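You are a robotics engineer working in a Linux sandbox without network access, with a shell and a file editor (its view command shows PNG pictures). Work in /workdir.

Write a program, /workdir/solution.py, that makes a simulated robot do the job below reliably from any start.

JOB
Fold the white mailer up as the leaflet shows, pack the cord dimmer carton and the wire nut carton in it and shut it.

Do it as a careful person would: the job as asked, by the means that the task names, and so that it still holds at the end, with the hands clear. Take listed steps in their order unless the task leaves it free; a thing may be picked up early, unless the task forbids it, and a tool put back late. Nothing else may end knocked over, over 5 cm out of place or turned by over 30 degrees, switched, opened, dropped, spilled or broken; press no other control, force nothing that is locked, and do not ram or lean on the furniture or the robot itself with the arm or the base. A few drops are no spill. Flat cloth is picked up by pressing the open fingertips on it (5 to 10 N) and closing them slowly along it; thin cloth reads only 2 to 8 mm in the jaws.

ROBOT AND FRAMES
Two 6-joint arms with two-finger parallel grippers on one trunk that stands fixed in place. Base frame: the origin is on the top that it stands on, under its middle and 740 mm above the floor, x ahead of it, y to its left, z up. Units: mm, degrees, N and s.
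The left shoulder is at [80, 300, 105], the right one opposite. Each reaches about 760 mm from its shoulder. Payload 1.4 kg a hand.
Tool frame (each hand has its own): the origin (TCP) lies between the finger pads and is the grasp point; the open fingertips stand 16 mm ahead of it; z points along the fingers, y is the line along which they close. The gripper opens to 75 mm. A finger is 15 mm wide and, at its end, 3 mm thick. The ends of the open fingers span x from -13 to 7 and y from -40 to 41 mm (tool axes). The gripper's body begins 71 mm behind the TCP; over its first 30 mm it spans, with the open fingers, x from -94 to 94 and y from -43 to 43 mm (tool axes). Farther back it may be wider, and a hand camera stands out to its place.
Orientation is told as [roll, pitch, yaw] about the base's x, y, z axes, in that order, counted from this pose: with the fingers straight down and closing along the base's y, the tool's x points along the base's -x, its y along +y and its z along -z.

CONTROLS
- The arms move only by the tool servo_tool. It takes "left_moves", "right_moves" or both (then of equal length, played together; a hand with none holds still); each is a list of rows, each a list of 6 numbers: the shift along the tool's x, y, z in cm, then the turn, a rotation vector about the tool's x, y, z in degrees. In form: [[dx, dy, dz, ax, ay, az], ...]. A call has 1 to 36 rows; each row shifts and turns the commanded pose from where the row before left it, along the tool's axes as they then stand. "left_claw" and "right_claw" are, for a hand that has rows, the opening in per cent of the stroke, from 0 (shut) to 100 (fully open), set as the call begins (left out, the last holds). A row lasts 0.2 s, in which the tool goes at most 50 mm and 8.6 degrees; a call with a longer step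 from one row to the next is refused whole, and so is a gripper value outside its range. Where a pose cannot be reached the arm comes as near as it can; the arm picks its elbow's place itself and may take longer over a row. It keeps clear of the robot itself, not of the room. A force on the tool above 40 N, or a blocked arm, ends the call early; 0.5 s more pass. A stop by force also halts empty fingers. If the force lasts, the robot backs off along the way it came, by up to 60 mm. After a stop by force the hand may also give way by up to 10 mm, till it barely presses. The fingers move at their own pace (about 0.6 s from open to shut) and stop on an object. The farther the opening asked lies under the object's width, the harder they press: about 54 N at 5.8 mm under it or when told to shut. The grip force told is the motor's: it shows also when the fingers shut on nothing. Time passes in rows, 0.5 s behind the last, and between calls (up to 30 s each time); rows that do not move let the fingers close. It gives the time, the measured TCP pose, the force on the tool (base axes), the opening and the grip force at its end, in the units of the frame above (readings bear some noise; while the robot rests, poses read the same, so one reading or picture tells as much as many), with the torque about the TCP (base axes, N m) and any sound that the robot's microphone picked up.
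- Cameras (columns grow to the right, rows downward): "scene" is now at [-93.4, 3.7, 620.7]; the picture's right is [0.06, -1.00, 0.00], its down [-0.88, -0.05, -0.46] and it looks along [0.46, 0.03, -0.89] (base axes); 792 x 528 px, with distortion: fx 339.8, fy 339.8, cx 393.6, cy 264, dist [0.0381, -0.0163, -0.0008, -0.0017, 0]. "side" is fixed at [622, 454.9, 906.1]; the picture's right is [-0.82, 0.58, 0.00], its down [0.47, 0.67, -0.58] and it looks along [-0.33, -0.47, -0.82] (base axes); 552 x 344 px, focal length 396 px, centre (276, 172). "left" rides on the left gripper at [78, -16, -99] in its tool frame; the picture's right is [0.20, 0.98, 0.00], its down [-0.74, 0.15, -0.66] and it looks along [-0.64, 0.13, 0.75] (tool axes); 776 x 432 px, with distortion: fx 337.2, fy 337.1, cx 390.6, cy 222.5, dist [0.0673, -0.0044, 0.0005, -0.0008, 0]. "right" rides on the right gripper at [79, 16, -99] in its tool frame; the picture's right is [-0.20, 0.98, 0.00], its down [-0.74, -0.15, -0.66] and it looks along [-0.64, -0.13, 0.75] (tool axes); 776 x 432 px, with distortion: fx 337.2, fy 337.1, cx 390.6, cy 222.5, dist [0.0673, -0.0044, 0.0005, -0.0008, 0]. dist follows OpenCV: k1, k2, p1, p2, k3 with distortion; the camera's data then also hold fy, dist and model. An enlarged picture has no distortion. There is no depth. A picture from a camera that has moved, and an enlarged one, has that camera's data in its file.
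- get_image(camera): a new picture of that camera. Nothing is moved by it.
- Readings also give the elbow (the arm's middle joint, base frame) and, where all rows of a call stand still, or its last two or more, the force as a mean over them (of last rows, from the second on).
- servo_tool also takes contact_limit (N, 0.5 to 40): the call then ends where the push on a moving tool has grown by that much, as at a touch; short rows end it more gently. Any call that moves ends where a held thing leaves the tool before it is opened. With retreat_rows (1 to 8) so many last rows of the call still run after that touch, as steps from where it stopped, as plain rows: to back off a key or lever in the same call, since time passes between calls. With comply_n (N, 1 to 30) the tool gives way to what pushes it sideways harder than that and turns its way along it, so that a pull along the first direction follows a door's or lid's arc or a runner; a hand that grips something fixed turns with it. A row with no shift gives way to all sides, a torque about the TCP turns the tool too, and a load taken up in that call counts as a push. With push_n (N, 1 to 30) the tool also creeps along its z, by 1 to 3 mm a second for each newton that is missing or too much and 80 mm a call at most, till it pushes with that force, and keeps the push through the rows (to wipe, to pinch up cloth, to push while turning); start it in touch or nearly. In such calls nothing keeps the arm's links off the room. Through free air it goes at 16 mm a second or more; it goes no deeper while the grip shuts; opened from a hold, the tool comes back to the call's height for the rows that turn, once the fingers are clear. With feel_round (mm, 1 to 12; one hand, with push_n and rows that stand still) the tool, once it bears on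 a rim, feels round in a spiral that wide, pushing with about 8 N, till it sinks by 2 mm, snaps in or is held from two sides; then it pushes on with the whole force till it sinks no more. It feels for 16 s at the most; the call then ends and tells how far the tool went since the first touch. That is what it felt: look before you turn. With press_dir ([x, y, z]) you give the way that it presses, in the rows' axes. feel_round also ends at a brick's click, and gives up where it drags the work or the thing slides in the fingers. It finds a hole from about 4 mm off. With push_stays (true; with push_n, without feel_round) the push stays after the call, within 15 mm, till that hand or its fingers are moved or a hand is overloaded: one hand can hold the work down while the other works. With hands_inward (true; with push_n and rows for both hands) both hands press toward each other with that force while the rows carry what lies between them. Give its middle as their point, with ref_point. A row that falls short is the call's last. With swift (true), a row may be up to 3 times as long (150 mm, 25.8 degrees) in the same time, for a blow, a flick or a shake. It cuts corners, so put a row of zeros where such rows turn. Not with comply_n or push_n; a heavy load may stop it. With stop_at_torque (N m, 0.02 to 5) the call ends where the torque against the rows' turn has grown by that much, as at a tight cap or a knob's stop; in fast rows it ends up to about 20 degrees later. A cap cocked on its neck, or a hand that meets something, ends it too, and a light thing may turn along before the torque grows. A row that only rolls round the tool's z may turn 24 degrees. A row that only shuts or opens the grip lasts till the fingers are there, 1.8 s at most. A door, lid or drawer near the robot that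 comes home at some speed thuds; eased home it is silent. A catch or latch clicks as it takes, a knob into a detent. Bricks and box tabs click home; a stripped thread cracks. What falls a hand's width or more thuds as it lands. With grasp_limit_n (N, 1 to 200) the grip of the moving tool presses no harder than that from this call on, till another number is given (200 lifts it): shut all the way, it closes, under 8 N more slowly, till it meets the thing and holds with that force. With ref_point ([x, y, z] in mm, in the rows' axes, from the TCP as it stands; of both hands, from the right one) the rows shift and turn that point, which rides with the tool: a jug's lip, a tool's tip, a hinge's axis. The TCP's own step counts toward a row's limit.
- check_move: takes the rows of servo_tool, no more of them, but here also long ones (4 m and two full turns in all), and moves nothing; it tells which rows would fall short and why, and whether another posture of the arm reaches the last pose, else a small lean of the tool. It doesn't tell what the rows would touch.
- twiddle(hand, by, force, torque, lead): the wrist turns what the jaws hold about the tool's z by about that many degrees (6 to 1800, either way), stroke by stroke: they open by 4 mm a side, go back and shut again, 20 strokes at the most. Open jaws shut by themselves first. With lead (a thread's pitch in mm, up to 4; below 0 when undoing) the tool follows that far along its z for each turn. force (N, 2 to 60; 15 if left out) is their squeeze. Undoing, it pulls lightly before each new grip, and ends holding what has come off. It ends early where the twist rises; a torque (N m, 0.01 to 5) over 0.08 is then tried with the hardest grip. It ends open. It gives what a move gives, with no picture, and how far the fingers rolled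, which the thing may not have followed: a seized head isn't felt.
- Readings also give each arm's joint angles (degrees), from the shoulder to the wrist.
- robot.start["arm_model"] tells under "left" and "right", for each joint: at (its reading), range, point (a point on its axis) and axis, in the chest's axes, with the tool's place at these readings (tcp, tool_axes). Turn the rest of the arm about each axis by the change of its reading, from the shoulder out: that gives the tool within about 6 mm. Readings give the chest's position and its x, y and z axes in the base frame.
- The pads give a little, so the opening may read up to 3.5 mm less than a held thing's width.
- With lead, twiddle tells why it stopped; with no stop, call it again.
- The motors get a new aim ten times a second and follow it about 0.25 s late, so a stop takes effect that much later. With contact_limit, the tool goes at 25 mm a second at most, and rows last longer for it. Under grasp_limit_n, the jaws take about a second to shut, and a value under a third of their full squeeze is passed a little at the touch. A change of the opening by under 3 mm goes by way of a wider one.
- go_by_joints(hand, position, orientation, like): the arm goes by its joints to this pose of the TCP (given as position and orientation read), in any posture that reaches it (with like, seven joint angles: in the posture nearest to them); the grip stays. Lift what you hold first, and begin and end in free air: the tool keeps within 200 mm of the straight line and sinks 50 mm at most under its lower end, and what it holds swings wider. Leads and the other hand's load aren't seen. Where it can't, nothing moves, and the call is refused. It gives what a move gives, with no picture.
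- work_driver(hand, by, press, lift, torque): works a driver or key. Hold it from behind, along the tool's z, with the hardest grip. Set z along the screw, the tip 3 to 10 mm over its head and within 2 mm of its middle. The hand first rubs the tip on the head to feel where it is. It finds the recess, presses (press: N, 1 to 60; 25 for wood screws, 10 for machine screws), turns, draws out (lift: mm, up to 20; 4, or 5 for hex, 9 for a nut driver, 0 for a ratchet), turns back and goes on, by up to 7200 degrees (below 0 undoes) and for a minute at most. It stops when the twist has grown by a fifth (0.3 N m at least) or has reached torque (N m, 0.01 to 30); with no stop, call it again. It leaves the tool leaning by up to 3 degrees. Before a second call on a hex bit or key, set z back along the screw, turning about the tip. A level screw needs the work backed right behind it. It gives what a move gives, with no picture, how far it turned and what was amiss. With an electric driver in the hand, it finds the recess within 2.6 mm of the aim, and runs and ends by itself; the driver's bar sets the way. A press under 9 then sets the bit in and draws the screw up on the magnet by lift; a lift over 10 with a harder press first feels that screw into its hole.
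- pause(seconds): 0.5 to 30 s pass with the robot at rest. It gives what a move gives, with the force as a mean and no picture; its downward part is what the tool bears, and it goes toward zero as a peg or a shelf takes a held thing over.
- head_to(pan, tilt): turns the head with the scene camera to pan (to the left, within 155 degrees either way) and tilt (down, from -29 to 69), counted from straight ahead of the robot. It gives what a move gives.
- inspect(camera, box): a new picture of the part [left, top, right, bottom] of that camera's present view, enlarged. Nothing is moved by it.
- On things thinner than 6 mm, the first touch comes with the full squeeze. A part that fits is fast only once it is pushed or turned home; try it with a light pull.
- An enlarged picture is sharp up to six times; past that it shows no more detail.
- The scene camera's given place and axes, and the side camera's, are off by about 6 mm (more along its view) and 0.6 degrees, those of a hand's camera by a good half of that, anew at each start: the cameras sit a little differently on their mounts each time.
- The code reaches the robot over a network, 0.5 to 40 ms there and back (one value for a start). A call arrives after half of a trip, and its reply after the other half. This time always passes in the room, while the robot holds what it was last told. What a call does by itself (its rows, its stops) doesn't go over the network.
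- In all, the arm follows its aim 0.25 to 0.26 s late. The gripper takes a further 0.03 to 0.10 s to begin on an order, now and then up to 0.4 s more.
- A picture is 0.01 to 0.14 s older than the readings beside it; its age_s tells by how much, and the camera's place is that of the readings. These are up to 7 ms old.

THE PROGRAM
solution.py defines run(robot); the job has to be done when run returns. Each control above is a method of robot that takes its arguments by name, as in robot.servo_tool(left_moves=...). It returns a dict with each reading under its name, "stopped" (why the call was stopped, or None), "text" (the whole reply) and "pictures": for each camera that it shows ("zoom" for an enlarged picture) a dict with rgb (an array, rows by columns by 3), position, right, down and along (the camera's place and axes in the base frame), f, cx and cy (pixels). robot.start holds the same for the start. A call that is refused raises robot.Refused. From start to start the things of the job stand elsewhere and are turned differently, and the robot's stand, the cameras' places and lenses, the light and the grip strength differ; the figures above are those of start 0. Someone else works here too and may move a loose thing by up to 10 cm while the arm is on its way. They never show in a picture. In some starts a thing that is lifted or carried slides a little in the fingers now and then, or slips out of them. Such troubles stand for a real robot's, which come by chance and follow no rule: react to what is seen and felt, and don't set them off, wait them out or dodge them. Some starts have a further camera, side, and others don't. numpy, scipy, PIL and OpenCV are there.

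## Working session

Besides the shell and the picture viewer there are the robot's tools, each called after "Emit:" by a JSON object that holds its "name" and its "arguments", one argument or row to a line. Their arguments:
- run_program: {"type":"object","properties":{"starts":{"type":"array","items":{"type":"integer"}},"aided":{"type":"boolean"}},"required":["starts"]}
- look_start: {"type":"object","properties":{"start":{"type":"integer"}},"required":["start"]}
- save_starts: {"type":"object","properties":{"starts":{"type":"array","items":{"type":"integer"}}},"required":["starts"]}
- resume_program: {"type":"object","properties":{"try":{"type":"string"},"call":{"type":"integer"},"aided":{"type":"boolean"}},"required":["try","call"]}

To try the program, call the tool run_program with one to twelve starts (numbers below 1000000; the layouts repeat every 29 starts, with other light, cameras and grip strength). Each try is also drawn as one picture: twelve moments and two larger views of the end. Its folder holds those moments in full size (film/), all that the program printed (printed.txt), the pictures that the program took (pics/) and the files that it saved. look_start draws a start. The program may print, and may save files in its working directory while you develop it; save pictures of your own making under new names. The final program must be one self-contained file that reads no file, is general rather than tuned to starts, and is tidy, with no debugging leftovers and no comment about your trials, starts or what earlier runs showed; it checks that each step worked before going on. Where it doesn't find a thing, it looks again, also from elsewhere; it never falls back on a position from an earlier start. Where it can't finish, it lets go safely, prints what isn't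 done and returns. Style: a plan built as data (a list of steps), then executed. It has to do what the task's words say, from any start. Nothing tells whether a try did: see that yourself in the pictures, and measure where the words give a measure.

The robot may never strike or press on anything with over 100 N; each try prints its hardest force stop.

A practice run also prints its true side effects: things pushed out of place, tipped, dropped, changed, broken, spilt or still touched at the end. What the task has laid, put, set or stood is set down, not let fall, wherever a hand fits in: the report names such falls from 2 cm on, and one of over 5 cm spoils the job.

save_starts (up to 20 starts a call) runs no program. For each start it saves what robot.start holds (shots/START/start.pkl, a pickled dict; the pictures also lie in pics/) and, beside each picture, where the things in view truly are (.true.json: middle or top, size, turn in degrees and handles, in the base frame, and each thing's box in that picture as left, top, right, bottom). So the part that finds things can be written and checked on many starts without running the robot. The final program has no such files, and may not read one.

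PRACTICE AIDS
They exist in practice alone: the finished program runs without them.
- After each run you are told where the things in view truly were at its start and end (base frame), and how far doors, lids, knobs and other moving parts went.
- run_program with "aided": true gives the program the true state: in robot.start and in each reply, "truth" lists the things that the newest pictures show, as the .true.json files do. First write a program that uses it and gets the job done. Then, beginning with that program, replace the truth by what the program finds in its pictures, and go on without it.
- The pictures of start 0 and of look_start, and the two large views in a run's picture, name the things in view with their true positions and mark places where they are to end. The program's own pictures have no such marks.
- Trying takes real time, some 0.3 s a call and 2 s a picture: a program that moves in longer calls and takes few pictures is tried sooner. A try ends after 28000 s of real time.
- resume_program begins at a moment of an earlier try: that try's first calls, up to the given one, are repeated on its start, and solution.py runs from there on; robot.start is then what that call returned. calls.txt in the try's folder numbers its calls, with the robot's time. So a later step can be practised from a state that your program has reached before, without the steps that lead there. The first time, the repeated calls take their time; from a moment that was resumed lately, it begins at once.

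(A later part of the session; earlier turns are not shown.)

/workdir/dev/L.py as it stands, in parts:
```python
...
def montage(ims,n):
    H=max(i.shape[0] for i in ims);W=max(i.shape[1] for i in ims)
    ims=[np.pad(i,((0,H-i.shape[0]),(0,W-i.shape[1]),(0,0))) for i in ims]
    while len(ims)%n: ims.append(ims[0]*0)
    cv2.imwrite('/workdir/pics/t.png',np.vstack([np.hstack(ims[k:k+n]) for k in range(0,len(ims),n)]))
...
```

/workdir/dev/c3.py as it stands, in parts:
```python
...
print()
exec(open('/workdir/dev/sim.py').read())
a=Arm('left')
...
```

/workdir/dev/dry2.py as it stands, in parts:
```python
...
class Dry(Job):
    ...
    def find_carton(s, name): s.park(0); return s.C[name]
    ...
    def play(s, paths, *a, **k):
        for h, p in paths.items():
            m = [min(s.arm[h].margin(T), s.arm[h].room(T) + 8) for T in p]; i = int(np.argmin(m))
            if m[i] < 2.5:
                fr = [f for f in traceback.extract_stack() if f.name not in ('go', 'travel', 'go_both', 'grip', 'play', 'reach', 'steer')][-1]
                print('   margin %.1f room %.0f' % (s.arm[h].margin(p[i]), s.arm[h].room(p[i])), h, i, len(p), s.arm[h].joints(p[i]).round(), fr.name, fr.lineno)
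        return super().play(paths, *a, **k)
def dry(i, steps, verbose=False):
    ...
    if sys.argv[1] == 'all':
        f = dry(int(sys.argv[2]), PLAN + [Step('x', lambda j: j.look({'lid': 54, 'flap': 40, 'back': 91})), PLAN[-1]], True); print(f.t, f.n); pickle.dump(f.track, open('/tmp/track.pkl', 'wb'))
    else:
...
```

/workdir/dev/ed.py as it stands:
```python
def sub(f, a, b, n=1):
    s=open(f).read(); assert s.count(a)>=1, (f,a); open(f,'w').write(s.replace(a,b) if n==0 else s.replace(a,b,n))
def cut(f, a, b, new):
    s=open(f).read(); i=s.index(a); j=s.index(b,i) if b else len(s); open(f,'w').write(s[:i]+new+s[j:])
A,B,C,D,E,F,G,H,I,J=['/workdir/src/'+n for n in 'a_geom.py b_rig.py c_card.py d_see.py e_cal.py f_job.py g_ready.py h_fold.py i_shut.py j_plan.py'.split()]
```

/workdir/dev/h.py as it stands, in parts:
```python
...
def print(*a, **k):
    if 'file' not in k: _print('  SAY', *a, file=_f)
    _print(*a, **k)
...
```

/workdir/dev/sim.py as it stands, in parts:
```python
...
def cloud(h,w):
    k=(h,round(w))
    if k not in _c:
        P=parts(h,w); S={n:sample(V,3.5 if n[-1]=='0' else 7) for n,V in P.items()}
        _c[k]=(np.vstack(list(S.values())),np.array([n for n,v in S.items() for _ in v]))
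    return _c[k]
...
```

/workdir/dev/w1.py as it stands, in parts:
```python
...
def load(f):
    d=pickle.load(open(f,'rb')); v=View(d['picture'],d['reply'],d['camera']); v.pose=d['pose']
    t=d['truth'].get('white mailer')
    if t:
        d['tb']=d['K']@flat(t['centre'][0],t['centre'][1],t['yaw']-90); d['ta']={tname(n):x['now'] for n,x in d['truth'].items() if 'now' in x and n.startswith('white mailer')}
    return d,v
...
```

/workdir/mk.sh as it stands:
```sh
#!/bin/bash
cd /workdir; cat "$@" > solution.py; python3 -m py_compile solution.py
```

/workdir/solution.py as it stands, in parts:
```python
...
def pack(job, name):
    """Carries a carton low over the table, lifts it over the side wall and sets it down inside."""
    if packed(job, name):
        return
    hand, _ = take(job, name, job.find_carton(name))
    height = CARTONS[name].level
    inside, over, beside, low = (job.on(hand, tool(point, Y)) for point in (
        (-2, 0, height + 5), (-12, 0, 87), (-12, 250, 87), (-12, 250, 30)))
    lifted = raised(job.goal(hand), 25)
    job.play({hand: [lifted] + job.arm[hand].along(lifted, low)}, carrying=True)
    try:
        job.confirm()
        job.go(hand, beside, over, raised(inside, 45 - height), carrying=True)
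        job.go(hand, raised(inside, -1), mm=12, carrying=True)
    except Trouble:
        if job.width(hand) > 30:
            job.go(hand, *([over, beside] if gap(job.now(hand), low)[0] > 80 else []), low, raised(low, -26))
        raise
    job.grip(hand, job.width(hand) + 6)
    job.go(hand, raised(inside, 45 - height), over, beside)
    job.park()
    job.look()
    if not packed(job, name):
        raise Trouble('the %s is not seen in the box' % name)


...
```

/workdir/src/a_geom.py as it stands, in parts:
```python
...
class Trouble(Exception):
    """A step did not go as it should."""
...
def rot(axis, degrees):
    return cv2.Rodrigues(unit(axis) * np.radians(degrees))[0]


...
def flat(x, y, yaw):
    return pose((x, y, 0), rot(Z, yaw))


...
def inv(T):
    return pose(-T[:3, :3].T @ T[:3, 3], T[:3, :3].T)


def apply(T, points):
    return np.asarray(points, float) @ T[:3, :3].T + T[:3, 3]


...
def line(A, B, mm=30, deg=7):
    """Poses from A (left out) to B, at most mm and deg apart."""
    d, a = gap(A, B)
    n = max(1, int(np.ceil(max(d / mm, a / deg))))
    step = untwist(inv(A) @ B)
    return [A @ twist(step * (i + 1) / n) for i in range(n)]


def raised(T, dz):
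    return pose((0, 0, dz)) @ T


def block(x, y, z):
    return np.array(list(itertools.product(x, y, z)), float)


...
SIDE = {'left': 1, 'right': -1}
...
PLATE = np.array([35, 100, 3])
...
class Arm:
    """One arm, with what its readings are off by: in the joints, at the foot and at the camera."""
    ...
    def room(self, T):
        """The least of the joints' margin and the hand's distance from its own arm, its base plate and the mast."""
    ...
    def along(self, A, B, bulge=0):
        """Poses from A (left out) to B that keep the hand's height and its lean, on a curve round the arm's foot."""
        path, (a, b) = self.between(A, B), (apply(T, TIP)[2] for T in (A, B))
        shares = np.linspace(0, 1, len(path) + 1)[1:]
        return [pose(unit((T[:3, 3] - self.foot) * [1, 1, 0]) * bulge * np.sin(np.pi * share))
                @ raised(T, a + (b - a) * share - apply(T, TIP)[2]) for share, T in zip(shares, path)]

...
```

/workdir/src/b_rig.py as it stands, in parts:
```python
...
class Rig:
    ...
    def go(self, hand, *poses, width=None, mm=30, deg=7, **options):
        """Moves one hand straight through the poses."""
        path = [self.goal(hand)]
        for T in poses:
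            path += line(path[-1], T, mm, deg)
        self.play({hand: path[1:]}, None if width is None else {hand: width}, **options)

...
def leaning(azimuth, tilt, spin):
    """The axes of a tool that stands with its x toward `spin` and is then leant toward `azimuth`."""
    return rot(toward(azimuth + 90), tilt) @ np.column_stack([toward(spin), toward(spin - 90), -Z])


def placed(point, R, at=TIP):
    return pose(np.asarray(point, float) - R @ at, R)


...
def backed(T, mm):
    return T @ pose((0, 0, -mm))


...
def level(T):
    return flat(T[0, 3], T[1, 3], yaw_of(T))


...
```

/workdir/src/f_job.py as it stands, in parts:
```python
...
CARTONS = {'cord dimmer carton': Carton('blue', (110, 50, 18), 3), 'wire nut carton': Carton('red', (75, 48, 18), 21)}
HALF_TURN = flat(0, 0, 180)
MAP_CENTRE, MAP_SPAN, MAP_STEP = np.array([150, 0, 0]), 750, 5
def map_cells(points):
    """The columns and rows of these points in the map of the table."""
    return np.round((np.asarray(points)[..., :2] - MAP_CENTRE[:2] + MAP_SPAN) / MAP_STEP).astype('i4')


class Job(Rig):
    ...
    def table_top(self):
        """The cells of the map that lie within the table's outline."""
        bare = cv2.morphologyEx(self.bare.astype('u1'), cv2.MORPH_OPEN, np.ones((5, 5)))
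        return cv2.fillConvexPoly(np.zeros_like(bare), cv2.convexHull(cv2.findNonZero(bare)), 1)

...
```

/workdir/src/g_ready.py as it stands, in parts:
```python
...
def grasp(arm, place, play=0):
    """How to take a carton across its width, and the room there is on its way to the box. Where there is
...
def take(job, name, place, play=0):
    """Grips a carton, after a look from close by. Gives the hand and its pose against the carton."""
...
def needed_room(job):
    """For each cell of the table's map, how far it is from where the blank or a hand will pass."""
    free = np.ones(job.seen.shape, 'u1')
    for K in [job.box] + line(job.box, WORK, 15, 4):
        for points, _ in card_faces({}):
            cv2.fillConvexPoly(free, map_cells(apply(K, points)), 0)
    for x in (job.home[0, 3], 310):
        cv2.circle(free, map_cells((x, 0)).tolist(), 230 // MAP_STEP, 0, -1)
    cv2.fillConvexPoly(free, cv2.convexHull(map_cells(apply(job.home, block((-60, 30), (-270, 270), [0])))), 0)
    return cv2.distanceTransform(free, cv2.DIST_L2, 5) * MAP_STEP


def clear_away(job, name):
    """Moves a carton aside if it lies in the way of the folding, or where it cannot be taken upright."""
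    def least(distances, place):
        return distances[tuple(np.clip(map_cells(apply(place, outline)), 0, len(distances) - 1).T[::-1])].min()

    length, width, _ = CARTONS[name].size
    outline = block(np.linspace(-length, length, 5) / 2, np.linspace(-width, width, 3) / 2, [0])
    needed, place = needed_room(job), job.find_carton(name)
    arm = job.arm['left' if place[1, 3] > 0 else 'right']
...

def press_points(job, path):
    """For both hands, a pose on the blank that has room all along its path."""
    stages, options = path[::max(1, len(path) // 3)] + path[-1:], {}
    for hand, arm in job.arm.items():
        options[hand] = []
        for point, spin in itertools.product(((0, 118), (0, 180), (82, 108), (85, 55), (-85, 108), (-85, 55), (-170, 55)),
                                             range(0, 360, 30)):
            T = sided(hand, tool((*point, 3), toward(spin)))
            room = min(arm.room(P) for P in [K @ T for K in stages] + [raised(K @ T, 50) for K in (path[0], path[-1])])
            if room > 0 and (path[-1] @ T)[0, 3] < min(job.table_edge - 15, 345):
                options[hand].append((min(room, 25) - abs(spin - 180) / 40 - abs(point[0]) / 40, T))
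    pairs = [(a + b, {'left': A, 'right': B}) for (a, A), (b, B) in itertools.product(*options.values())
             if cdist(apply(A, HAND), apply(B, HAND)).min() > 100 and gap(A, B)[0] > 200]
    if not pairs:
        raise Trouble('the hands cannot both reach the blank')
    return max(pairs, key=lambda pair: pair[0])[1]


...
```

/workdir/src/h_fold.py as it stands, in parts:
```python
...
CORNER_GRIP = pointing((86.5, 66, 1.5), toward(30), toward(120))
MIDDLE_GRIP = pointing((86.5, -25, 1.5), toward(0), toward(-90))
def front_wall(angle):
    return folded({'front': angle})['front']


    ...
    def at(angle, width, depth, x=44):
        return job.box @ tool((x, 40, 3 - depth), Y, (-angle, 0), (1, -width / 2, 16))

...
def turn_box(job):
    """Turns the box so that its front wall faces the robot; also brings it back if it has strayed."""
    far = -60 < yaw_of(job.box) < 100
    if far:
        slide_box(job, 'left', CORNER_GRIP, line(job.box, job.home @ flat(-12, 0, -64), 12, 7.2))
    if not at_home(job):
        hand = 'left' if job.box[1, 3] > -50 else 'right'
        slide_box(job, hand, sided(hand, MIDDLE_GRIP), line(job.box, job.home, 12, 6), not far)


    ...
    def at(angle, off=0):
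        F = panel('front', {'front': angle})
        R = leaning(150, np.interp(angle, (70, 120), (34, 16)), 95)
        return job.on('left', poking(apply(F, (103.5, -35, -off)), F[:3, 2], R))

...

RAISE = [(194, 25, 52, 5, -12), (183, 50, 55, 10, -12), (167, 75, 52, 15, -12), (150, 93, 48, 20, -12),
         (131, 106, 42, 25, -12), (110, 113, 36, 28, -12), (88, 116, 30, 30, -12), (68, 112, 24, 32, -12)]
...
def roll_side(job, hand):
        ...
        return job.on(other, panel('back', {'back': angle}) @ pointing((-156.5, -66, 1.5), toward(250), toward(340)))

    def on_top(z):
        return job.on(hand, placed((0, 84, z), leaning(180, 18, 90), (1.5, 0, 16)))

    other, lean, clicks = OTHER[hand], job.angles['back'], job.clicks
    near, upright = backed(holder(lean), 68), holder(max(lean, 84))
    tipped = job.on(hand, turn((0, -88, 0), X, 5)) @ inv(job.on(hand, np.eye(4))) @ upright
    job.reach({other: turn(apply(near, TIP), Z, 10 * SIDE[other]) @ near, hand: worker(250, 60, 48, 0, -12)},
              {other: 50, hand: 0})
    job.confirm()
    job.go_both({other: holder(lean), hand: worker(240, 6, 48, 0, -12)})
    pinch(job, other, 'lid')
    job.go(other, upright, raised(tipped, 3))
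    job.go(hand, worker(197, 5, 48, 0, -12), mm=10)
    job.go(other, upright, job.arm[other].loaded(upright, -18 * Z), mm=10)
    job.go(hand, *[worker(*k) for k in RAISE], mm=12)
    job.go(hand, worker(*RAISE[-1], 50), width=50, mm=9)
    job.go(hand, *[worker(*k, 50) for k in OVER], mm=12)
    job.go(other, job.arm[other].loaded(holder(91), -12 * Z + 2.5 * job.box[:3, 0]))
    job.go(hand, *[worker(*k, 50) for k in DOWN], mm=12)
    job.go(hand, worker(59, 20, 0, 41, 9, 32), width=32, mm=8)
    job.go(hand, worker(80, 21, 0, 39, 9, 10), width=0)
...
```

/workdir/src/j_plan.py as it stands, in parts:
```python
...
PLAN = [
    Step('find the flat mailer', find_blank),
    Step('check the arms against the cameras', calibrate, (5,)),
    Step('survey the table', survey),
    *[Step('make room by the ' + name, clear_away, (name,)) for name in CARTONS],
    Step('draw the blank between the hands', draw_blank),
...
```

```bash
cd /workdir && python3 dev/dry2.py all 0 > /dev/null && cat > /tmp/e.py <<'E'
import pickle
exec(open('/workdir/dev/sim.py').read())
tr=pickle.load(open('/tmp/track.pkl','rb'))
H=np.full((60,100),99.)
for h,T,w,step in tr:
    if step.startswith(('make','pack','draw','survey')): continue
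    P=apply(T,cloud(h,w)[0]); P=P[P[:,2]<60]
    i=np.clip((P[:,0]/10).astype(int),0,59); j=np.clip((P[:,1]/10+50).astype(int),0,99)
    np.minimum.at(H,(i,j),P[:,2])
print('    ',' '.join('%3d'%((j-50)*10) for j in range(11,31)).replace('-',' '))
for i in range(42,10,-1): print('%4d'%(i*10),' '.join('%4d'%H[i,j] if H[i,j]<60 else '   .' for j in range(11,31)))
exec(open('/workdir/src/h_fold.py').read())
arm=Arm('left'); out=[]
for x in (280,):
  for y in (-40,-20,0,20,40,60):
    for yaw in (100,108,116):
        K=flat(x,y,yaw); F=front_wall(70); A=line(flat(308,-12,0),K,12,7.2); B=line(K,flat(252,0,180),12,6)
        r=[min(arm.room(k@F@CORNER_GRIP) for k in A),arm.room(backed(K@F@CORNER_GRIP,60)),arm.room(backed(K@F@CORNER_GRIP,42)),arm.room(backed(K@F@MIDDLE_GRIP,50)),min(arm.room(k@F@MIDDLE_GRIP) for k in B)]
        print(x,y,yaw,np.round(r))
E
python3 /tmp/e.py
```

```text
      390  380  370  360  350  340  330  320  310  300  290  280  270  260  250  240  230  220  210  200
 420    .    .    .    .    .    .    .    .    .    .    .    .   58   52   43   37   30   26   33   36
 410    .    .    .    .    .    .    .    .    .    .    .    .   58   52   45   37   29   26   33   36
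 400    .    .    .    .    .    .    .    .    .    .    .    .   57   51   45   37   31   25   32   35
 390    .    .    .    .    .    .    .    .    .    .    .    .   57   52   45   38   31   26   32   35
 380    .    .    .    .    .    .    .    .    .    .    .    .   57   52   45   37   31   25   28   35
 370    .    .    .    .    .    .    .   43   27   27   26   36   36   47   44   38   30   25   28   35
 360    .    .    .    .   44   32   27   27   27   28   28   33   35   50   44   40   30   24   28   35
 350    .    .    .    .   43   32   29   28   28   28   28   33   34   39   45   39   32   24   27   35
 340    .    .    .    .   41   32   29   28   28   28   28   33   33   33   42   39   32   24   27   35
 330    .    .    .    .   40   32   27   27   27   27   26   32   32   32   35   39   31   24   27   35
 320    .    .    .    .   40   32   29   28   28   28   27   28   28   28   27   32   31   24   26   17
 310    .    .    .    .   40   32   28   28   28   28   26   26   26   26   25   25   27   31    4   -1
 300    .    .    .    .   40   32   27   27   27   26   26   22   19   19   19   18   18   20   15   -6
 290    .    .    .    .   40   32   28   28   28   28   26   23   17   14   14   14   13   13   15   35
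 280    .    .    .    .   40   31   28   28   28   28   26   25   17   10    7    7    6    6    6    7
 270    .    .    .    .   40   33   28   28   28   27   27   25   17   10    5    5    5    4    4    4
 260    .    .    .    .   40   33   27   27   27   26   26   22   17   12    5    5    5    4    4    4
 250    .    .    .    .    .    .    .    .   56   48   45   46   56   55    .   59    .   54   44   23
 240    .    .    .    .    .    .    .    .    .    .    .    .    .    .    .    .    .   42   18   -4
 230    .    .    .    .    .    .    .    .    .    .    .    .    .    .    .    .    .   45   10   -4
 220    .    .    .    .    .    .    .    .    .    .    .    .    .    .    .    .    .   45   31   31
 210    .    .    .    .    .    .    .    .    .    .    .    .    .    .    .    .    .   47   30   19
 200    .    .    .    .    .    .    .    .    .    .    .    .    .    .    .    .    .   49   25    7
 190    .    .    .    .    .    .    .    .    .    .    .    .    .    .    .    .    .   49   25   -2
 180    .    .    .    .    .    .    .    .    .    .    .    .    .    .    .    .    .   49   25   -2
 170    .    .    .    .    .    .    .    .    .    .    .    .    .    .    .    .   53   46   27   -2
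 160    .    .    .    .    .    .    .    .    .    .    .    .    .    .    .    .   52   44   37   42
 150    .    .    .    .    .    .    .    .    .    .    .    .    .    .    .    .   57   50   40   42
 140    .    .    .    .    .    .    .    .    .    .    .    .    .    .    .    .    .    .   58   47
 130    .    .    .    .    .    .    .    .    .    .    .    .    .    .    .    .    .    .    .    .
 120    .    .    .    .    .    .    .    .    .    .    .    .    .    .    .    .    .    .    .    .
 110    .    .    .    .    .    .    .    .    .    .    .    .    .    .    .    .    .    .    .    .
280 -40 100 [21. 13. 15. -1.  8.]
280 -40 108 [  7. -12.  -6.  10.  20.]
280 -40 116 [ 8. -1.  4. 22. 30.]
280 -20 100 [27. 12. 17. -4.  6.]
280 -20 108 [ 9. -5. -1.  8. 18.]
280 -20 116 [  7. -12.  -7.  20.  29.]
280 0 100 [27. 17. 21. -7.  3.]
280 0 108 [18.  9. 11.  5. 15.]
280 0 116 [  4. -15.  -9.  17.  27.]
280 20 100 [ 27.  28.  30. -11.   0.]
280 20 108 [27. 12. 17.  1. 13.]
280 20 116 [ 9. -7. -3. 14. 24.]
280 40 100 [ 26.  36.  33. -15.  -3.]
280 40 108 [26. 18. 22. -3. 10.]
280 40 116 [17.  6. 10. 10. 22.]
280 60 100 [ 24.  34.  31. -20.  -7.]
280 60 108 [25. 23. 26. -7.  6.]
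280 60 116 [19.  7. 11.  6. 18.]
```

```bash
cd /workdir && sed -n 238p src/h_fold.py && cat > /tmp/e.py <<'E'
exec(open('/workdir/dev/L.py').read())
arm=Arm('left')
def worker(X0,out, z, lean_out, lean_in, x, width=0): return flat(X0,0,0)@placed((x, out, z), rot(X, -lean_out) @ leaning(180, lean_in, 180), (1, -width / 2, 16))
for k in [(250,60,48,0,-12),(240,6,48,0,-12)]+RAISE:
    print(k,[ (li,[round(arm.room(worker(X0,k[0],k[1],k[2],li,k[4]))) for X0 in (245,252,285,300)]) for li in (k[3]-10,k[3]-5,k[3])])
for x in (280,300):
    K=flat(x,10,110); F=front_wall(70); A=line(flat(308,-12,0),K,12,7.2); B=line(K,flat(252 if x<290 else 285,0,180),12,6)
    print(np.round([min(arm.room(k@F@CORNER_GRIP) for k in A),arm.room(backed(K@F@CORNER_GRIP,60)),arm.room(backed(K@F@MIDDLE_GRIP,50)),min(arm.room(k@F@MIDDLE_GRIP) for k in B)]))
E
python3 /tmp/e.py
```

```text
    job.go(hand, *[worker(*k) for k in RAISE], mm=12)
(250, 60, 48, 0, -12) [(-10, [10, 10, 10, 9]), (-5, [8, 13, 14, 14]), (0, [1, 7, 19, 19])]
(240, 6, 48, 0, -12) [(-10, [19, 24, 23, 22]), (-5, [11, 17, 28, 27]), (0, [2, 8, 33, 33])]
(194, 25, 52, 5, -12) [(-5, [13, 19, 32, 31]), (0, [2, 9, 36, 36]), (5, [-9, -2, 31, 36])]
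(183, 50, 55, 10, -12) [(0, [1, 8, 33, 33]), (5, [-9, -2, 31, 33]), (10, [-17, -10, 22, 32])]
(167, 75, 52, 15, -12) [(5, [-4, 2, 34, 36]), (10, [-9, -3, 27, 36]), (15, [-9, -4, 23, 36])]
(150, 93, 48, 20, -12) [(10, [6, 11, 37, 41]), (15, [7, 11, 34, 39]), (20, [5, 10, 32, 34])]
(131, 106, 42, 25, -12) [(15, [32, 35, 42, 44]), (20, [31, 33, 37, 40]), (25, [29, 29, 33, 35])]
(110, 113, 36, 28, -12) [(18, [39, 40, 44, 47]), (23, [36, 36, 40, 43]), (28, [33, 33, 37, 39])]
(88, 116, 30, 30, -12) [(20, [44, 45, 49, 50]), (25, [41, 41, 45, 47]), (30, [38, 38, 42, 43])]
(68, 112, 24, 32, -12) [(22, [46, 46, 48, 48]), (27, [45, 46, 49, 51]), (32, [43, 43, 46, 47])]
[18.  8.  6. 17.]
[27. 21.  3. 13.]
```

```bash
cd /workdir && cat > /tmp/e.py <<'E'
exec(open('/workdir/dev/ed.py').read())
sub(H,"job.home @ flat(-12, 0, -64)","flat(min(job.table_edge - 30, 300), 15, 111)")
sub(H,"[(194, 25, 52, 5, -12), (183, 50, 55, 10, -12), (167, 75, 52, 15, -12), (150, 93, 48, 20, -12),","[(194, 25, 52, -3, -12), (183, 50, 53, -2, -12), (167, 75, 50, 5, -12), (150, 93, 46, 15, -12),")
sub(H,"(131, 106, 42, 25, -12)","(131, 106, 42, 24, -12)")
sub(H,"worker(250, 60, 48, 0, -12)","worker(250, 60, 48, -3, -12)")
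sub(H,"worker(240, 6, 48, 0, -12)","worker(240, 6, 48, -3, -12)")
sub(H,"worker(197, 5, 48, 0, -12)","worker(197, 5, 48, -3, -12)")
sub(G,"block((-60, 30), (-270, 270), [0])","block((-45, 30), (-275, 275), [0])")
E
python3 /tmp/e.py; cat > /tmp/e2.py <<'E'
import sys; __name__='x'; exec(open('/workdir/dev/dry2.py').read())
_n=needed_room
def needed_room(job):
    global JOB; JOB=job; return _n(job)
dry(28,PLAN[:5]); job=JOB; needed=_n(job); arm=job.arm['right']
length,width,_=CARTONS['wire nut carton'].size
outline = block(np.linspace(-length, length, 5) / 2, np.linspace(-width, width, 3) / 2, [0])
def least(distances, place): return distances[tuple(np.clip(map_cells(apply(place, outline)), 0, len(distances) - 1).T[::-1])].min()
bare = cv2.medianBlur((job.bare | ~job.seen).astype('u1'), 5); B=cv2.distanceTransform(bare & job.table_top(), cv2.DIST_L2, 5) * MAP_STEP
for x,y,yaw in [(210,-285,90),(210,-270,90),(210,-270,120),(210,-285,120),(195,-285,120),(210,-285,60),(255,-315,0)]:
    s=flat(x,y,yaw); print(x,y,yaw,least(needed,s),least(B,s),grasp(arm,s)[1])
im=np.dstack([(B>0)*120]*2+[(B>0)*120+(needed==0)*100]).astype('u1'); montage([cv2.resize(np.ascontiguousarray(im[40:200,90:200][::-1].transpose(1,0,2)[::-1]),None,fx=4,fy=4,interpolation=0)],1)
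E
python3 /tmp/e2.py
```

```text
layout 28 [248. 207.] -32 [array([266., 563.]), array([136., -90.])]
make room by the wire nut carton: there is no free place for the wire nut carton; trying again
make room by the wire nut carton: there is no free place for the wire nut carton; trying again
   FAILED make room by the wire nut carton Stuck(Trouble('there is no free place for the wire nut carton'))
210 -285 90 20.0 5.0 18.398133430959007
210 -270 90 7.0 15.0 19.04833645038768
210 -270 120 10.0 17.9845 15.50297324714252
210 -285 120 21.0 5.0 9.836009606356768
195 -285 120 26.968998 0.0 -4.348732801143555
210 -285 60 5.0 5.0 20.277469556884256
255 -315 0 15.0 0.0 23.51487152524639
```

View /workdir/pics/t.png

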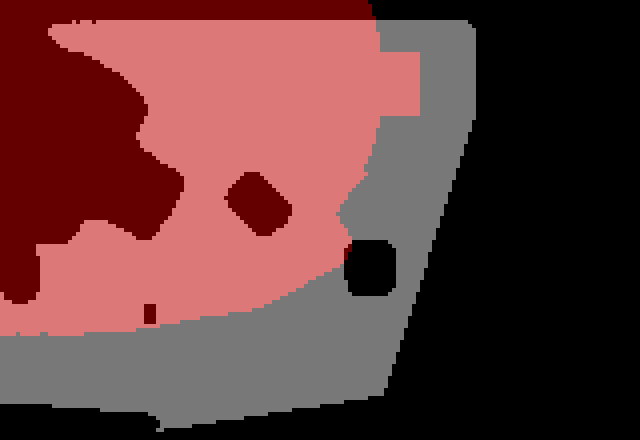

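```bash
cd /workdir && cat > /tmp/e.py <<'E'
exec(open('/workdir/dev/ed.py').read())
cut(G,"def clear_away(job, name):","def press_points",'''def least_under(distances, name, places):
    """For each place of a carton, the least of the map's distances under it."""
    length, width, _ = CARTONS[name].size
    outline = block(np.linspace(-length, length, 5) / 2, np.linspace(-width, width, 3) / 2, [0])
    cells = np.clip(map_cells([apply(place, outline) for place in places]), 0, len(distances) - 1)
    return distances[cells[..., 1], cells[..., 0]].min(1)


def free_places(job, arm, name, place):
    """Places for a carton that are out of the way and from which it can be taken again, the best first."""
    bare = cv2.medianBlur((job.bare | ~job.seen).astype('u1'), 5)
    cv2.circle(bare, map_cells(place[:3, 3]).tolist(), int(CARTONS[name].size[0] / 2 + 25) // MAP_STEP, 1, -1)
    cv2.rectangle(bare, *map_cells([arm.foot - PLATE, arm.foot + PLATE]).tolist(), 0, -1)
    bare = cv2.distanceTransform(bare & job.table_top(), cv2.DIST_L2, 5) * MAP_STEP
    spots = np.array([flat(x, y * SIDE[arm.hand], yaw)
                      for x, y, yaw in itertools.product(range(-30, 330, 10), range(120, 560, 10), range(0, 180, 15))])
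    margins = least_under(np.minimum(bare, needed_room(job)), name, spots)
    merits = np.minimum(margins, 30) - np.linalg.norm(spots[:, :3, 3] - place[:3, 3], axis=1) / 40
    return (spots[k] for k in np.argsort(-merits) if margins[k] > 6 and grasp(arm, spots[k])[1] > 12)


def clear_away(job, name):
    """Moves a carton aside if it lies in the way of the folding, or where it cannot be taken upright."""
    place = job.find_carton(name)
    arm = job.arm['left' if place[1, 3] > 0 else 'right']
    if least_under(needed_room(job), name, [place]) > 12 and grasp(arm, place)[1] > 6:
        job.cartons[name] = place
        return
    spots = free_places(job, arm, name, place)
    hand, grip = take(job, name, place, 0.3 * CARTONS[name].size[0])
    goals = (spot @ K @ grip for spot in itertools.islice(spots, 150) for K in (np.eye(4), HALF_TURN))
    lifted = raised(job.goal(hand), 16)
    ways = (arm.along(lifted, raised(T, 16), bulge) for T in goals if arm.room(T) > 5 for bulge in (0, 55, 105))
    way = next((way for way in ways if min(map(arm.room, way)) > -5), None)
    if way is None:
        raise Trouble('there is no free place for the %s' % name)
    goal = raised(way[-1], -16)
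    job.play({hand: [lifted] + way + line(way[-1], raised(goal, -1), 8)}, carrying=True)
    job.grip(hand, 75)
    job.go(hand, raised(goal, 55))
    job.cartons[name] = level(goal @ inv(grip))


''')
E
python3 /tmp/e.py; (python3 dev/dry2.py all 6 2>&1 | grep -v "cpu 0" | cut -c1-150;  python3 dev/dry2.py 15 16 17 18 19 20 21 22 23 24 25 26 27 28 > /tmp/d2.txt 2>&1 ) & python3 dev/dry2.py 0 1 2 4 5 6 7 8 9 10 11 12 13 14 > /tmp/d1.txt 2>&1; wait; cat /tmp/d1.txt /tmp/d2.txt | grep -v "put .* \[2[4-9].\.  *-\?[0-9]\.\]" | grep -v edge | sed 's/\[array.*//' | cut -c1-120 | tr '\n' ' ' | sed 's/layout/\n/g'
```

```text
layout 6 [203. 211.] -25 [array([197., 614.]), array([231., -83.])]
   put wire [ 251. -320.] -180
  make room by the wire nut carton                11 s  (cpu 2.5)
   margin 1.4 room 1 left 7 19 [ 29.  28.  71.  87.  55. -59.] raise_walls 91
   margin 1.9 room 2 left 8 9 [ 23.  40.  62.  86.  53. -64.] slide_box 109
   put cord [252.  -1.] 90
   put wire [252.   1.] -90
   margin -6.4 room -6 left 22 23 [  6.   6. 177. -94.   8.  86.] wall_held 47
   margin -3.8 room -4 left 1 2 [ 22.   7. 174. -92.  24.  85.] bend_flap 95
   margin 0.5 room 1 left 0 3 [ 22.   4. 173. -87.  24.  84.] pinch 15
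548.7000000000007 267

 0 [172.   8.] 11  
 1 [296.   7.] 5     put wire [ 251. -330.] -180 
 2 [205. 102.] 30     put wire [ 311. -330.] -180 
 4 [190. 166.] 11     put wire [ 200. -311.] 90 
 5 [183.  28.] -22     put wire [ 281. -330.] -180 
 6 [203. 211.] -25     put wire [ 251. -320.] -180 
 7 [182.  76.] 20     put cord [167. 401.] 120    put wire [ 301. -330.] -180 
 8 [220. 127.] 28     put wire [ 200. -281.] 105 
 9 [219. 157.] -14     put wire [ 199. -321.] -135 
 10 [248. 226.] 17     put wire [ 190. -289.] -120 
 11 [235. 112.] 16     put wire [ 200. -298.] -90 
 12 [211. 200.] -20     put wire [ 208. -290.] 135    margin 28.8 room -17 right 4 18 [  0. -15. 136.  59.  90.  14.] pack 21 
 13 [189.  37.] 7     put cord [261. 340.] -150 
 14 [244. 172.] 16     put wire [ 291. -330.] -180 
 15 [185. 115.] 7     put wire [ 200. -309.] -90 
 16 [266. 175.] 15     put cord [131. 450.] 165    put wire [ 200. -309.] -90 
 17 [250.  75.] -20     put wire [ 200. -320.] -90 
 18 [217. 197.] 13     put wire [ 190. -269.] -105 
 19 [148.  27.] 18     put wire [ 251. -330.] -180 
 20 [236. 218.] 27     put wire [ 210. -289.] -75 
 21 [253. 135.] -30     put wire [ 200. -309.] -90 
 22 [200. -68.] 21  
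 23 [194.  94.] 35     put wire [ 200. -279.] -75 
 24 [316.  48.] -23     put wire [ 200. -319.] -90 
 25 [176. 101.] -22     put wire [ 200. -281.] 105 
 26 [217. 127.] 15     put wire [ 251. -320.] 165 
 27 [267. 138.] -8     put wire [ 190. -269.] -105 
 28 [248. 207.] -32     put wire [ 200. -269.] -105 
```

```bash
cd /workdir && cat > /tmp/e.py <<'E'
exec(open('/workdir/dev/ed.py').read())
sub(I,'''    job.play({hand: [lifted] + job.arm[hand].along(lifted, low)}, carrying=True)
''','''    ways = [job.arm[hand].along(lifted, low, bulge) for bulge in (0, 40)]
    job.play({hand: [lifted] + max(ways, key=lambda way: min(5, *map(job.arm[hand].room, way)))}, carrying=True)
''')
E
python3 /tmp/e.py; ./mk.sh src/*.py dev/h.py; python3 -m pyflakes solution.py 2>/dev/null | head; python3 -c "import ast;ast.parse(open('solution.py').read())"
```

```text
(no output)
```

Emit:
{"name": "run_program", "arguments": {
  "starts": [35,38,41,46,36,57,48,32,49,56],
  "aided": true
}}

```text
start 35: the program ran to its end; ended at 754 s after 402 calls; force stops 0; side effects: none; picture: runs/071_start35/film.png
truly, at the start (base frame, mm): white mailer middle [203.0, 211.0, 2.0], turned 65.0 degrees; cord dimmer carton middle [197.0, 614.0, 9.0], turned -37.0 degrees; white mailer inside top [199.0, 213.0, 3.0], turned 65.0 degrees; wire nut carton middle [231.0, -83.0, 9.0], turned -51.0 degrees; white mailer right front ear middle [323.0, 273.0, 2.0], turned to -0.0 degrees (shut 90.0, open 0.0); white mailer right wall top middle [269.0, 351.0, 2.0], turned to -0.0 degrees (shut 90.0, open 0.0); white mailer right inner wall middle [284.0, 382.0, 2.0], turned to -0.0 degrees (shut 90.0, open 0.0); white mailer right outer wall middle [254.0, 320.0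, 2.0], turned to -0.0 degrees (shut 90.0, open 0.0); white mailer front wall middle [278.0, 176.0, 2.0], turned to 0.0 degrees (shut 90.0, open 0.0); white mailer right back ear middle [175.0, 343.0, 2.0], turned to 0.0 degrees (shut 90.0, open 0.0); white mailer back wall middle [128.0, 247.0, 2.0], turned to -0.0 degrees (shut 90.0, open 0.0); white mailer left front ear middle [231.0, 79.0, 2.0], turned to -0.0 degrees (shut 90.0, open 0.0); white mailer right lid wing middle [97.0, 372.0, 2.0], turned to 0.0 degrees (shut 90.0, open 0.0); white mailer left outer wall middle [152.0, 103.0, 2.0], turned to -0.0 degrees (shut 90.0, open 0.0); white mailer lid middle [54.0, 282.0, 2.0], turned to -0.0 degrees (shut 90.0, open 0.0); white mailer left wall top middle [137.0, 71.0, 2.0], turned to -0.0 degrees (shut 90.0, open 0.0)
truly, at the end (base frame, mm): white mailer middle [270.0, 1.0, 2.0], turned -90.0 degrees; cord dimmer carton middle [268.0, 6.0, 12.0], turned -90.0 degrees; white mailer inside top [274.0, 1.0, 3.0], turned -90.0 degrees; wire nut carton middle [268.0, 2.0, 30.0], turned -90.0 degrees; white mailer left wall top middle [270.0, 86.0, 65.0], turned to 88.9 degrees (shut 90.0, open 0.0); white mailer right wall top middle [271.0, -84.0, 64.0], turned to 94.6 degrees (shut 90.0, open 0.0); white mailer right outer wall middle [271.0, -87.0, 33.0], turned to 89.6 degrees (shut 90.0, open 0.0); white mailer left outer wall middle [270.0, 90.0, 33.0], turned to 89.6 degrees (shut 90.0, open 0.0); white mailer right front ear middle [239.0, -84.0, 33.0], turned to 89.4 degrees (shut 90.0, open 0.0); white mailer left front ear middle [238.0, 86.0, 33.0], turned to 89.4 degrees (shut 90.0, open 0.0); white mailer left back ear middle [298.0, 87.0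, 31.0], turned to 89.5 degrees (shut 90.0, open 0.0); white mailer right back ear middle [299.0, -84.0, 31.0], turned to 89.5 degrees (shut 90.0, open 0.0); white mailer left inner wall middle [270.0, 83.0, 34.0], turned to 90.5 degrees (shut 90.0, open 0.0); white mailer right inner wall middle [271.0, -80.0, 33.0], turned to 84.7 degrees (shut 90.0, open 0.0); white mailer left lid wing middle [271.0, 78.0, 39.0], turned to 90.2 degrees (shut 90.0, open 0.0); white mailer right lid wing middle [272.0, -75.0, 39.0], turned to 90.7 degrees (shut 90.0, open 0.0)
truly, parts that move: white mailer right front ear turns from 90 (shut) to 0 (open) degrees: -0 at the start, -42.4 to 149.2 on the way, 89.4 at the end; white mailer right wall top turns from 90 (shut) to 0 (open) degrees: -0 at the start, -0.8 to 97.2 on the way, 94.6 at the end; white mailer right inner wall turns from 90 (shut) to 0 (open) degrees: -0 at the start, -0 to 112.8 on the way, 84.7 at the end; white mailer right outer wall turns from 90 (shut) to 0 (open) degrees: -0 at the start, -4.1 to 90.4 on the way, 89.6 at the end; white mailer front wall turns from 90 (shut) to 0 (open) degrees: 0 at the start, -24.8 to 152.1 on the way, 85 at the end; white mailer right back ear turns from 90 (shut) to 0 (open) degrees: 0 at the start, 0 to 150.7 on the way, 89.5 at the end; white mailer back wall turns from 90 (shut) to 0 (open) degrees: -0 at the start, -0.6 to 138.1 on the way, 91.2 at the end; white mailer left front ear turns from 90 (shut) to 0 (open) degrees: -0 at the start, -42.4 to 148.6 on the way, 89.4 at the end
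solution.py:98: RuntimeWarning: invalid value encountered in divide
  return np.linalg.norm(points - np.outer(np.clip(points @ way / (way @ way), 0, 1), way), axis=1).min()
pack the cord dimmer carton: stopped in row 10 (left hand): the held thing left the tool; the commanded pose is now the measured one; trying again
The mailer is folded, packed and shut.

start 38: the program ran to its end; ended at 785 s after 425 calls; force stops 0; side effects: none; picture: runs/071_start38/film.png
truly, at the start (base frame, mm): white mailer middle [219.0, 157.0, 2.0], turned 76.0 degrees; cord dimmer carton middle [123.0, 517.0, 9.0], turned 40.0 degrees; white mailer inside top [215.0, 158.0, 3.0], turned 76.0 degrees; wire nut carton middle [137.0, -177.0, 9.0], turned 100.0 degrees; white mailer right front ear middle [324.0, 241.0, 2.0], turned to -0.0 degrees (shut 90.0, open 0.0); white mailer right inner wall middle [266.0, 340.0, 2.0], turned to -0.0 degrees (shut 90.0, open 0.0); white mailer right wall top middle [257.0, 307.0, 2.0], turned to -0.0 degrees (shut 90.0, open 0.0); white mailer right outer wall middle [249.0, 273.0, 2.0], turned to -0.0 degrees (shut 90.0, open 0.0); white mailer front wall middle [299.0, 136.0, 2.0], turned to 0.0 degrees (shut 90.0, open 0.0); white mailer right back ear middle [166.0, 281.0, 2.0], turned to 0.0 degrees (shut 90.0, open 0.0); white mailer back wall middle [138.0, 177.0, 2.0], turned to -0.0 degrees (shut 90.0, open 0.0); white mailer left front ear middle [271.0, 32.0, 2.0], turned to -0.0 degrees (shut 90.0, open 0.0); white mailer right lid wing middle [84.0, 294.0, 2.0], turned to 0.0 degrees (shut 90.0, open 0.0); white mailer left outer wall middle [189.0, 40.0, 2.0], turned to -0.0 degrees (shut 90.0,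 open 0.0); white mailer lid middle [59.0, 197.0, 2.0], turned to -0.0 degrees (shut 90.0, open 0.0); white mailer left inner wall middle [172.0, -26.0, 2.0], turned to -0.0 degrees (shut 90.0, open 0.0)
truly, at the end (base frame, mm): white mailer middle [268.0, -2.0, 2.0], turned -90.0 degrees; cord dimmer carton middle [263.0, 3.0, 12.0], turned -90.0 degrees; white mailer inside top [272.0, -2.0, 3.0], turned -90.0 degrees; wire nut carton middle [265.0, -1.0, 30.0], turned 89.0 degrees; white mailer right wall top middle [268.0, -87.0, 64.0], turned to 94.6 degrees (shut 90.0, open 0.0); white mailer left wall top middle [268.0, 84.0, 65.0], turned to 87.8 degrees (shut 90.0, open 0.0); white mailer right outer wall middle [268.0, -90.0, 33.0], turned to 89.6 degrees (shut 90.0, open 0.0); white mailer left outer wall middle [268.0, 87.0, 33.0], turned to 89.6 degrees (shut 90.0, open 0.0); white mailer right front ear middle [237.0, -87.0, 33.0], turned to 89.4 degrees (shut 90.0, open 0.0); white mailer right back ear middle [297.0, -87.0, 31.0], turned to 89.5 degrees (shut 90.0, open 0.0); white mailer right inner wall middle [268.0, -83.0, 33.0], turned to 84.7 degrees (shut 90.0, open 0.0); white mailer right lid wing middle [270.0, -78.0, 39.0], turned to 90.3 degrees (shut 90.0, open 0.0); white mailer left front ear middle [237.0, 84.0, 33.0], turned to 89.4 degrees (shut 90.0, open 0.0); white mailer left inner wall middle [268.0, 80.0, 34.0], turned to 91.6 degrees (shut 90.0, open 0.0); white mailer left back ear middle [296.0, 84.0, 31.0], turned to 89.5 degrees (shut 90.0, open 0.0); white mailer left lid wing middle [270.0, 75.0, 39.0], turned to 90.4 degrees (shut 90.0, open 0.0)
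truly, parts that move: white mailer right front ear turns from 90 (shut) to 0 (open) degrees: -0 at the start, -45.6 to 149.4 on the way, 89.4 at the end; white mailer right inner wall turns from 90 (shut) to 0 (open) degrees: -0 at the start, -0 to 110.2 on the way, 84.7 at the end; white mailer right wall top turns from 90 (shut) to 0 (open) degrees: -0 at the start, -0.7 to 98.7 on the way, 94.6 at the end; white mailer right outer wall turns from 90 (shut) to 0 (open) degrees: -0 at the start, -4.1 to 90.4 on the way, 89.6 at the end; white mailer front wall turns from 90 (shut) to 0 (open) degrees: 0 at the start, -25.3 to 153 on the way, 85.1 at the end; white mailer right back ear turns from 90 (shut) to 0 (open) degrees: 0 at the start, 0 to 148.4 on the way, 89.5 at the end; white mailer back wall turns from 90 (shut) to 0 (open) degrees: -0 at the start, -0.2 to 138.2 on the way, 91.2 at the end; white mailer left front ear turns from 90 (shut) to 0 (open) degrees: -0 at the start, -45.6 to 149.6 on the way, 89.4 at the end
solution.py:98: RuntimeWarning: invalid value encountered in divide
  return np.linalg.norm(points - np.outer(np.clip(points @ way / (way @ way), 0, 1), way), axis=1).min()
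pack the cord dimmer carton: stopped in row 11 (left hand): the held thing left the tool; the commanded pose is now the measured one; trying again
fold the right wing square: the right wing stands at only 61 degrees; trying again
The mailer is folded, packed and shut.

start 41: the program ran to its end; ended at 776 s after 402 calls; force stops 2, the hardest at 40 N; side effects: none; picture: runs/071_start41/film.png
truly, at the start (base frame, mm): white mailer middle [211.0, 200.0, 2.0], turned 70.0 degrees; cord dimmer carton middle [249.0, 598.0, 9.0], turned -29.0 degrees; white mailer inside top [207.0, 201.0, 3.0], turned 70.0 degrees; wire nut carton middle [15.0, -128.0, 9.0], turned 114.0 degrees; white mailer right front ear middle [323.0, 274.0, 2.0], turned to -0.0 degrees (shut 90.0, open 0.0); white mailer right wall top middle [263.0, 346.0, 2.0], turned to -0.0 degrees (shut 90.0, open 0.0); white mailer right inner wall middle [274.0, 378.0, 2.0], turned to -0.0 degrees (shut 90.0, open 0.0); white mailer right outer wall middle [251.0, 313.0, 2.0], turned to -0.0 degrees (shut 90.0, open 0.0); white mailer front wall middle [288.0, 172.0, 2.0], turned to 0.0 degrees (shut 90.0, open 0.0); white mailer right back ear middle [170.0, 328.0, 2.0], turned to 0.0 degrees (shut 90.0, open 0.0); white mailer left front ear middle [251.0, 71.0, 2.0], turned to -0.0 degrees (shut 90.0, open 0.0); white mailer back wall middle [132.0, 228.0, 2.0], turned to -0.0 degrees (shut 90.0, open 0.0); white mailer left outer wall middle [170.0, 87.0, 2.0], turned to -0.0 degrees (shut 90.0, open 0.0); white mailer right lid wing middle [89.0, 349.0, 2.0], turned to 0.0 degrees (shut 90.0, open 0.0); white mailer left wall top middle [158.0, 54.0, 2.0], turned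 to -0.0 degrees (shut 90.0, open 0.0); white mailer lid middle [56.0, 255.0, 2.0], turned to -0.0 degrees (shut 90.0, open 0.0)
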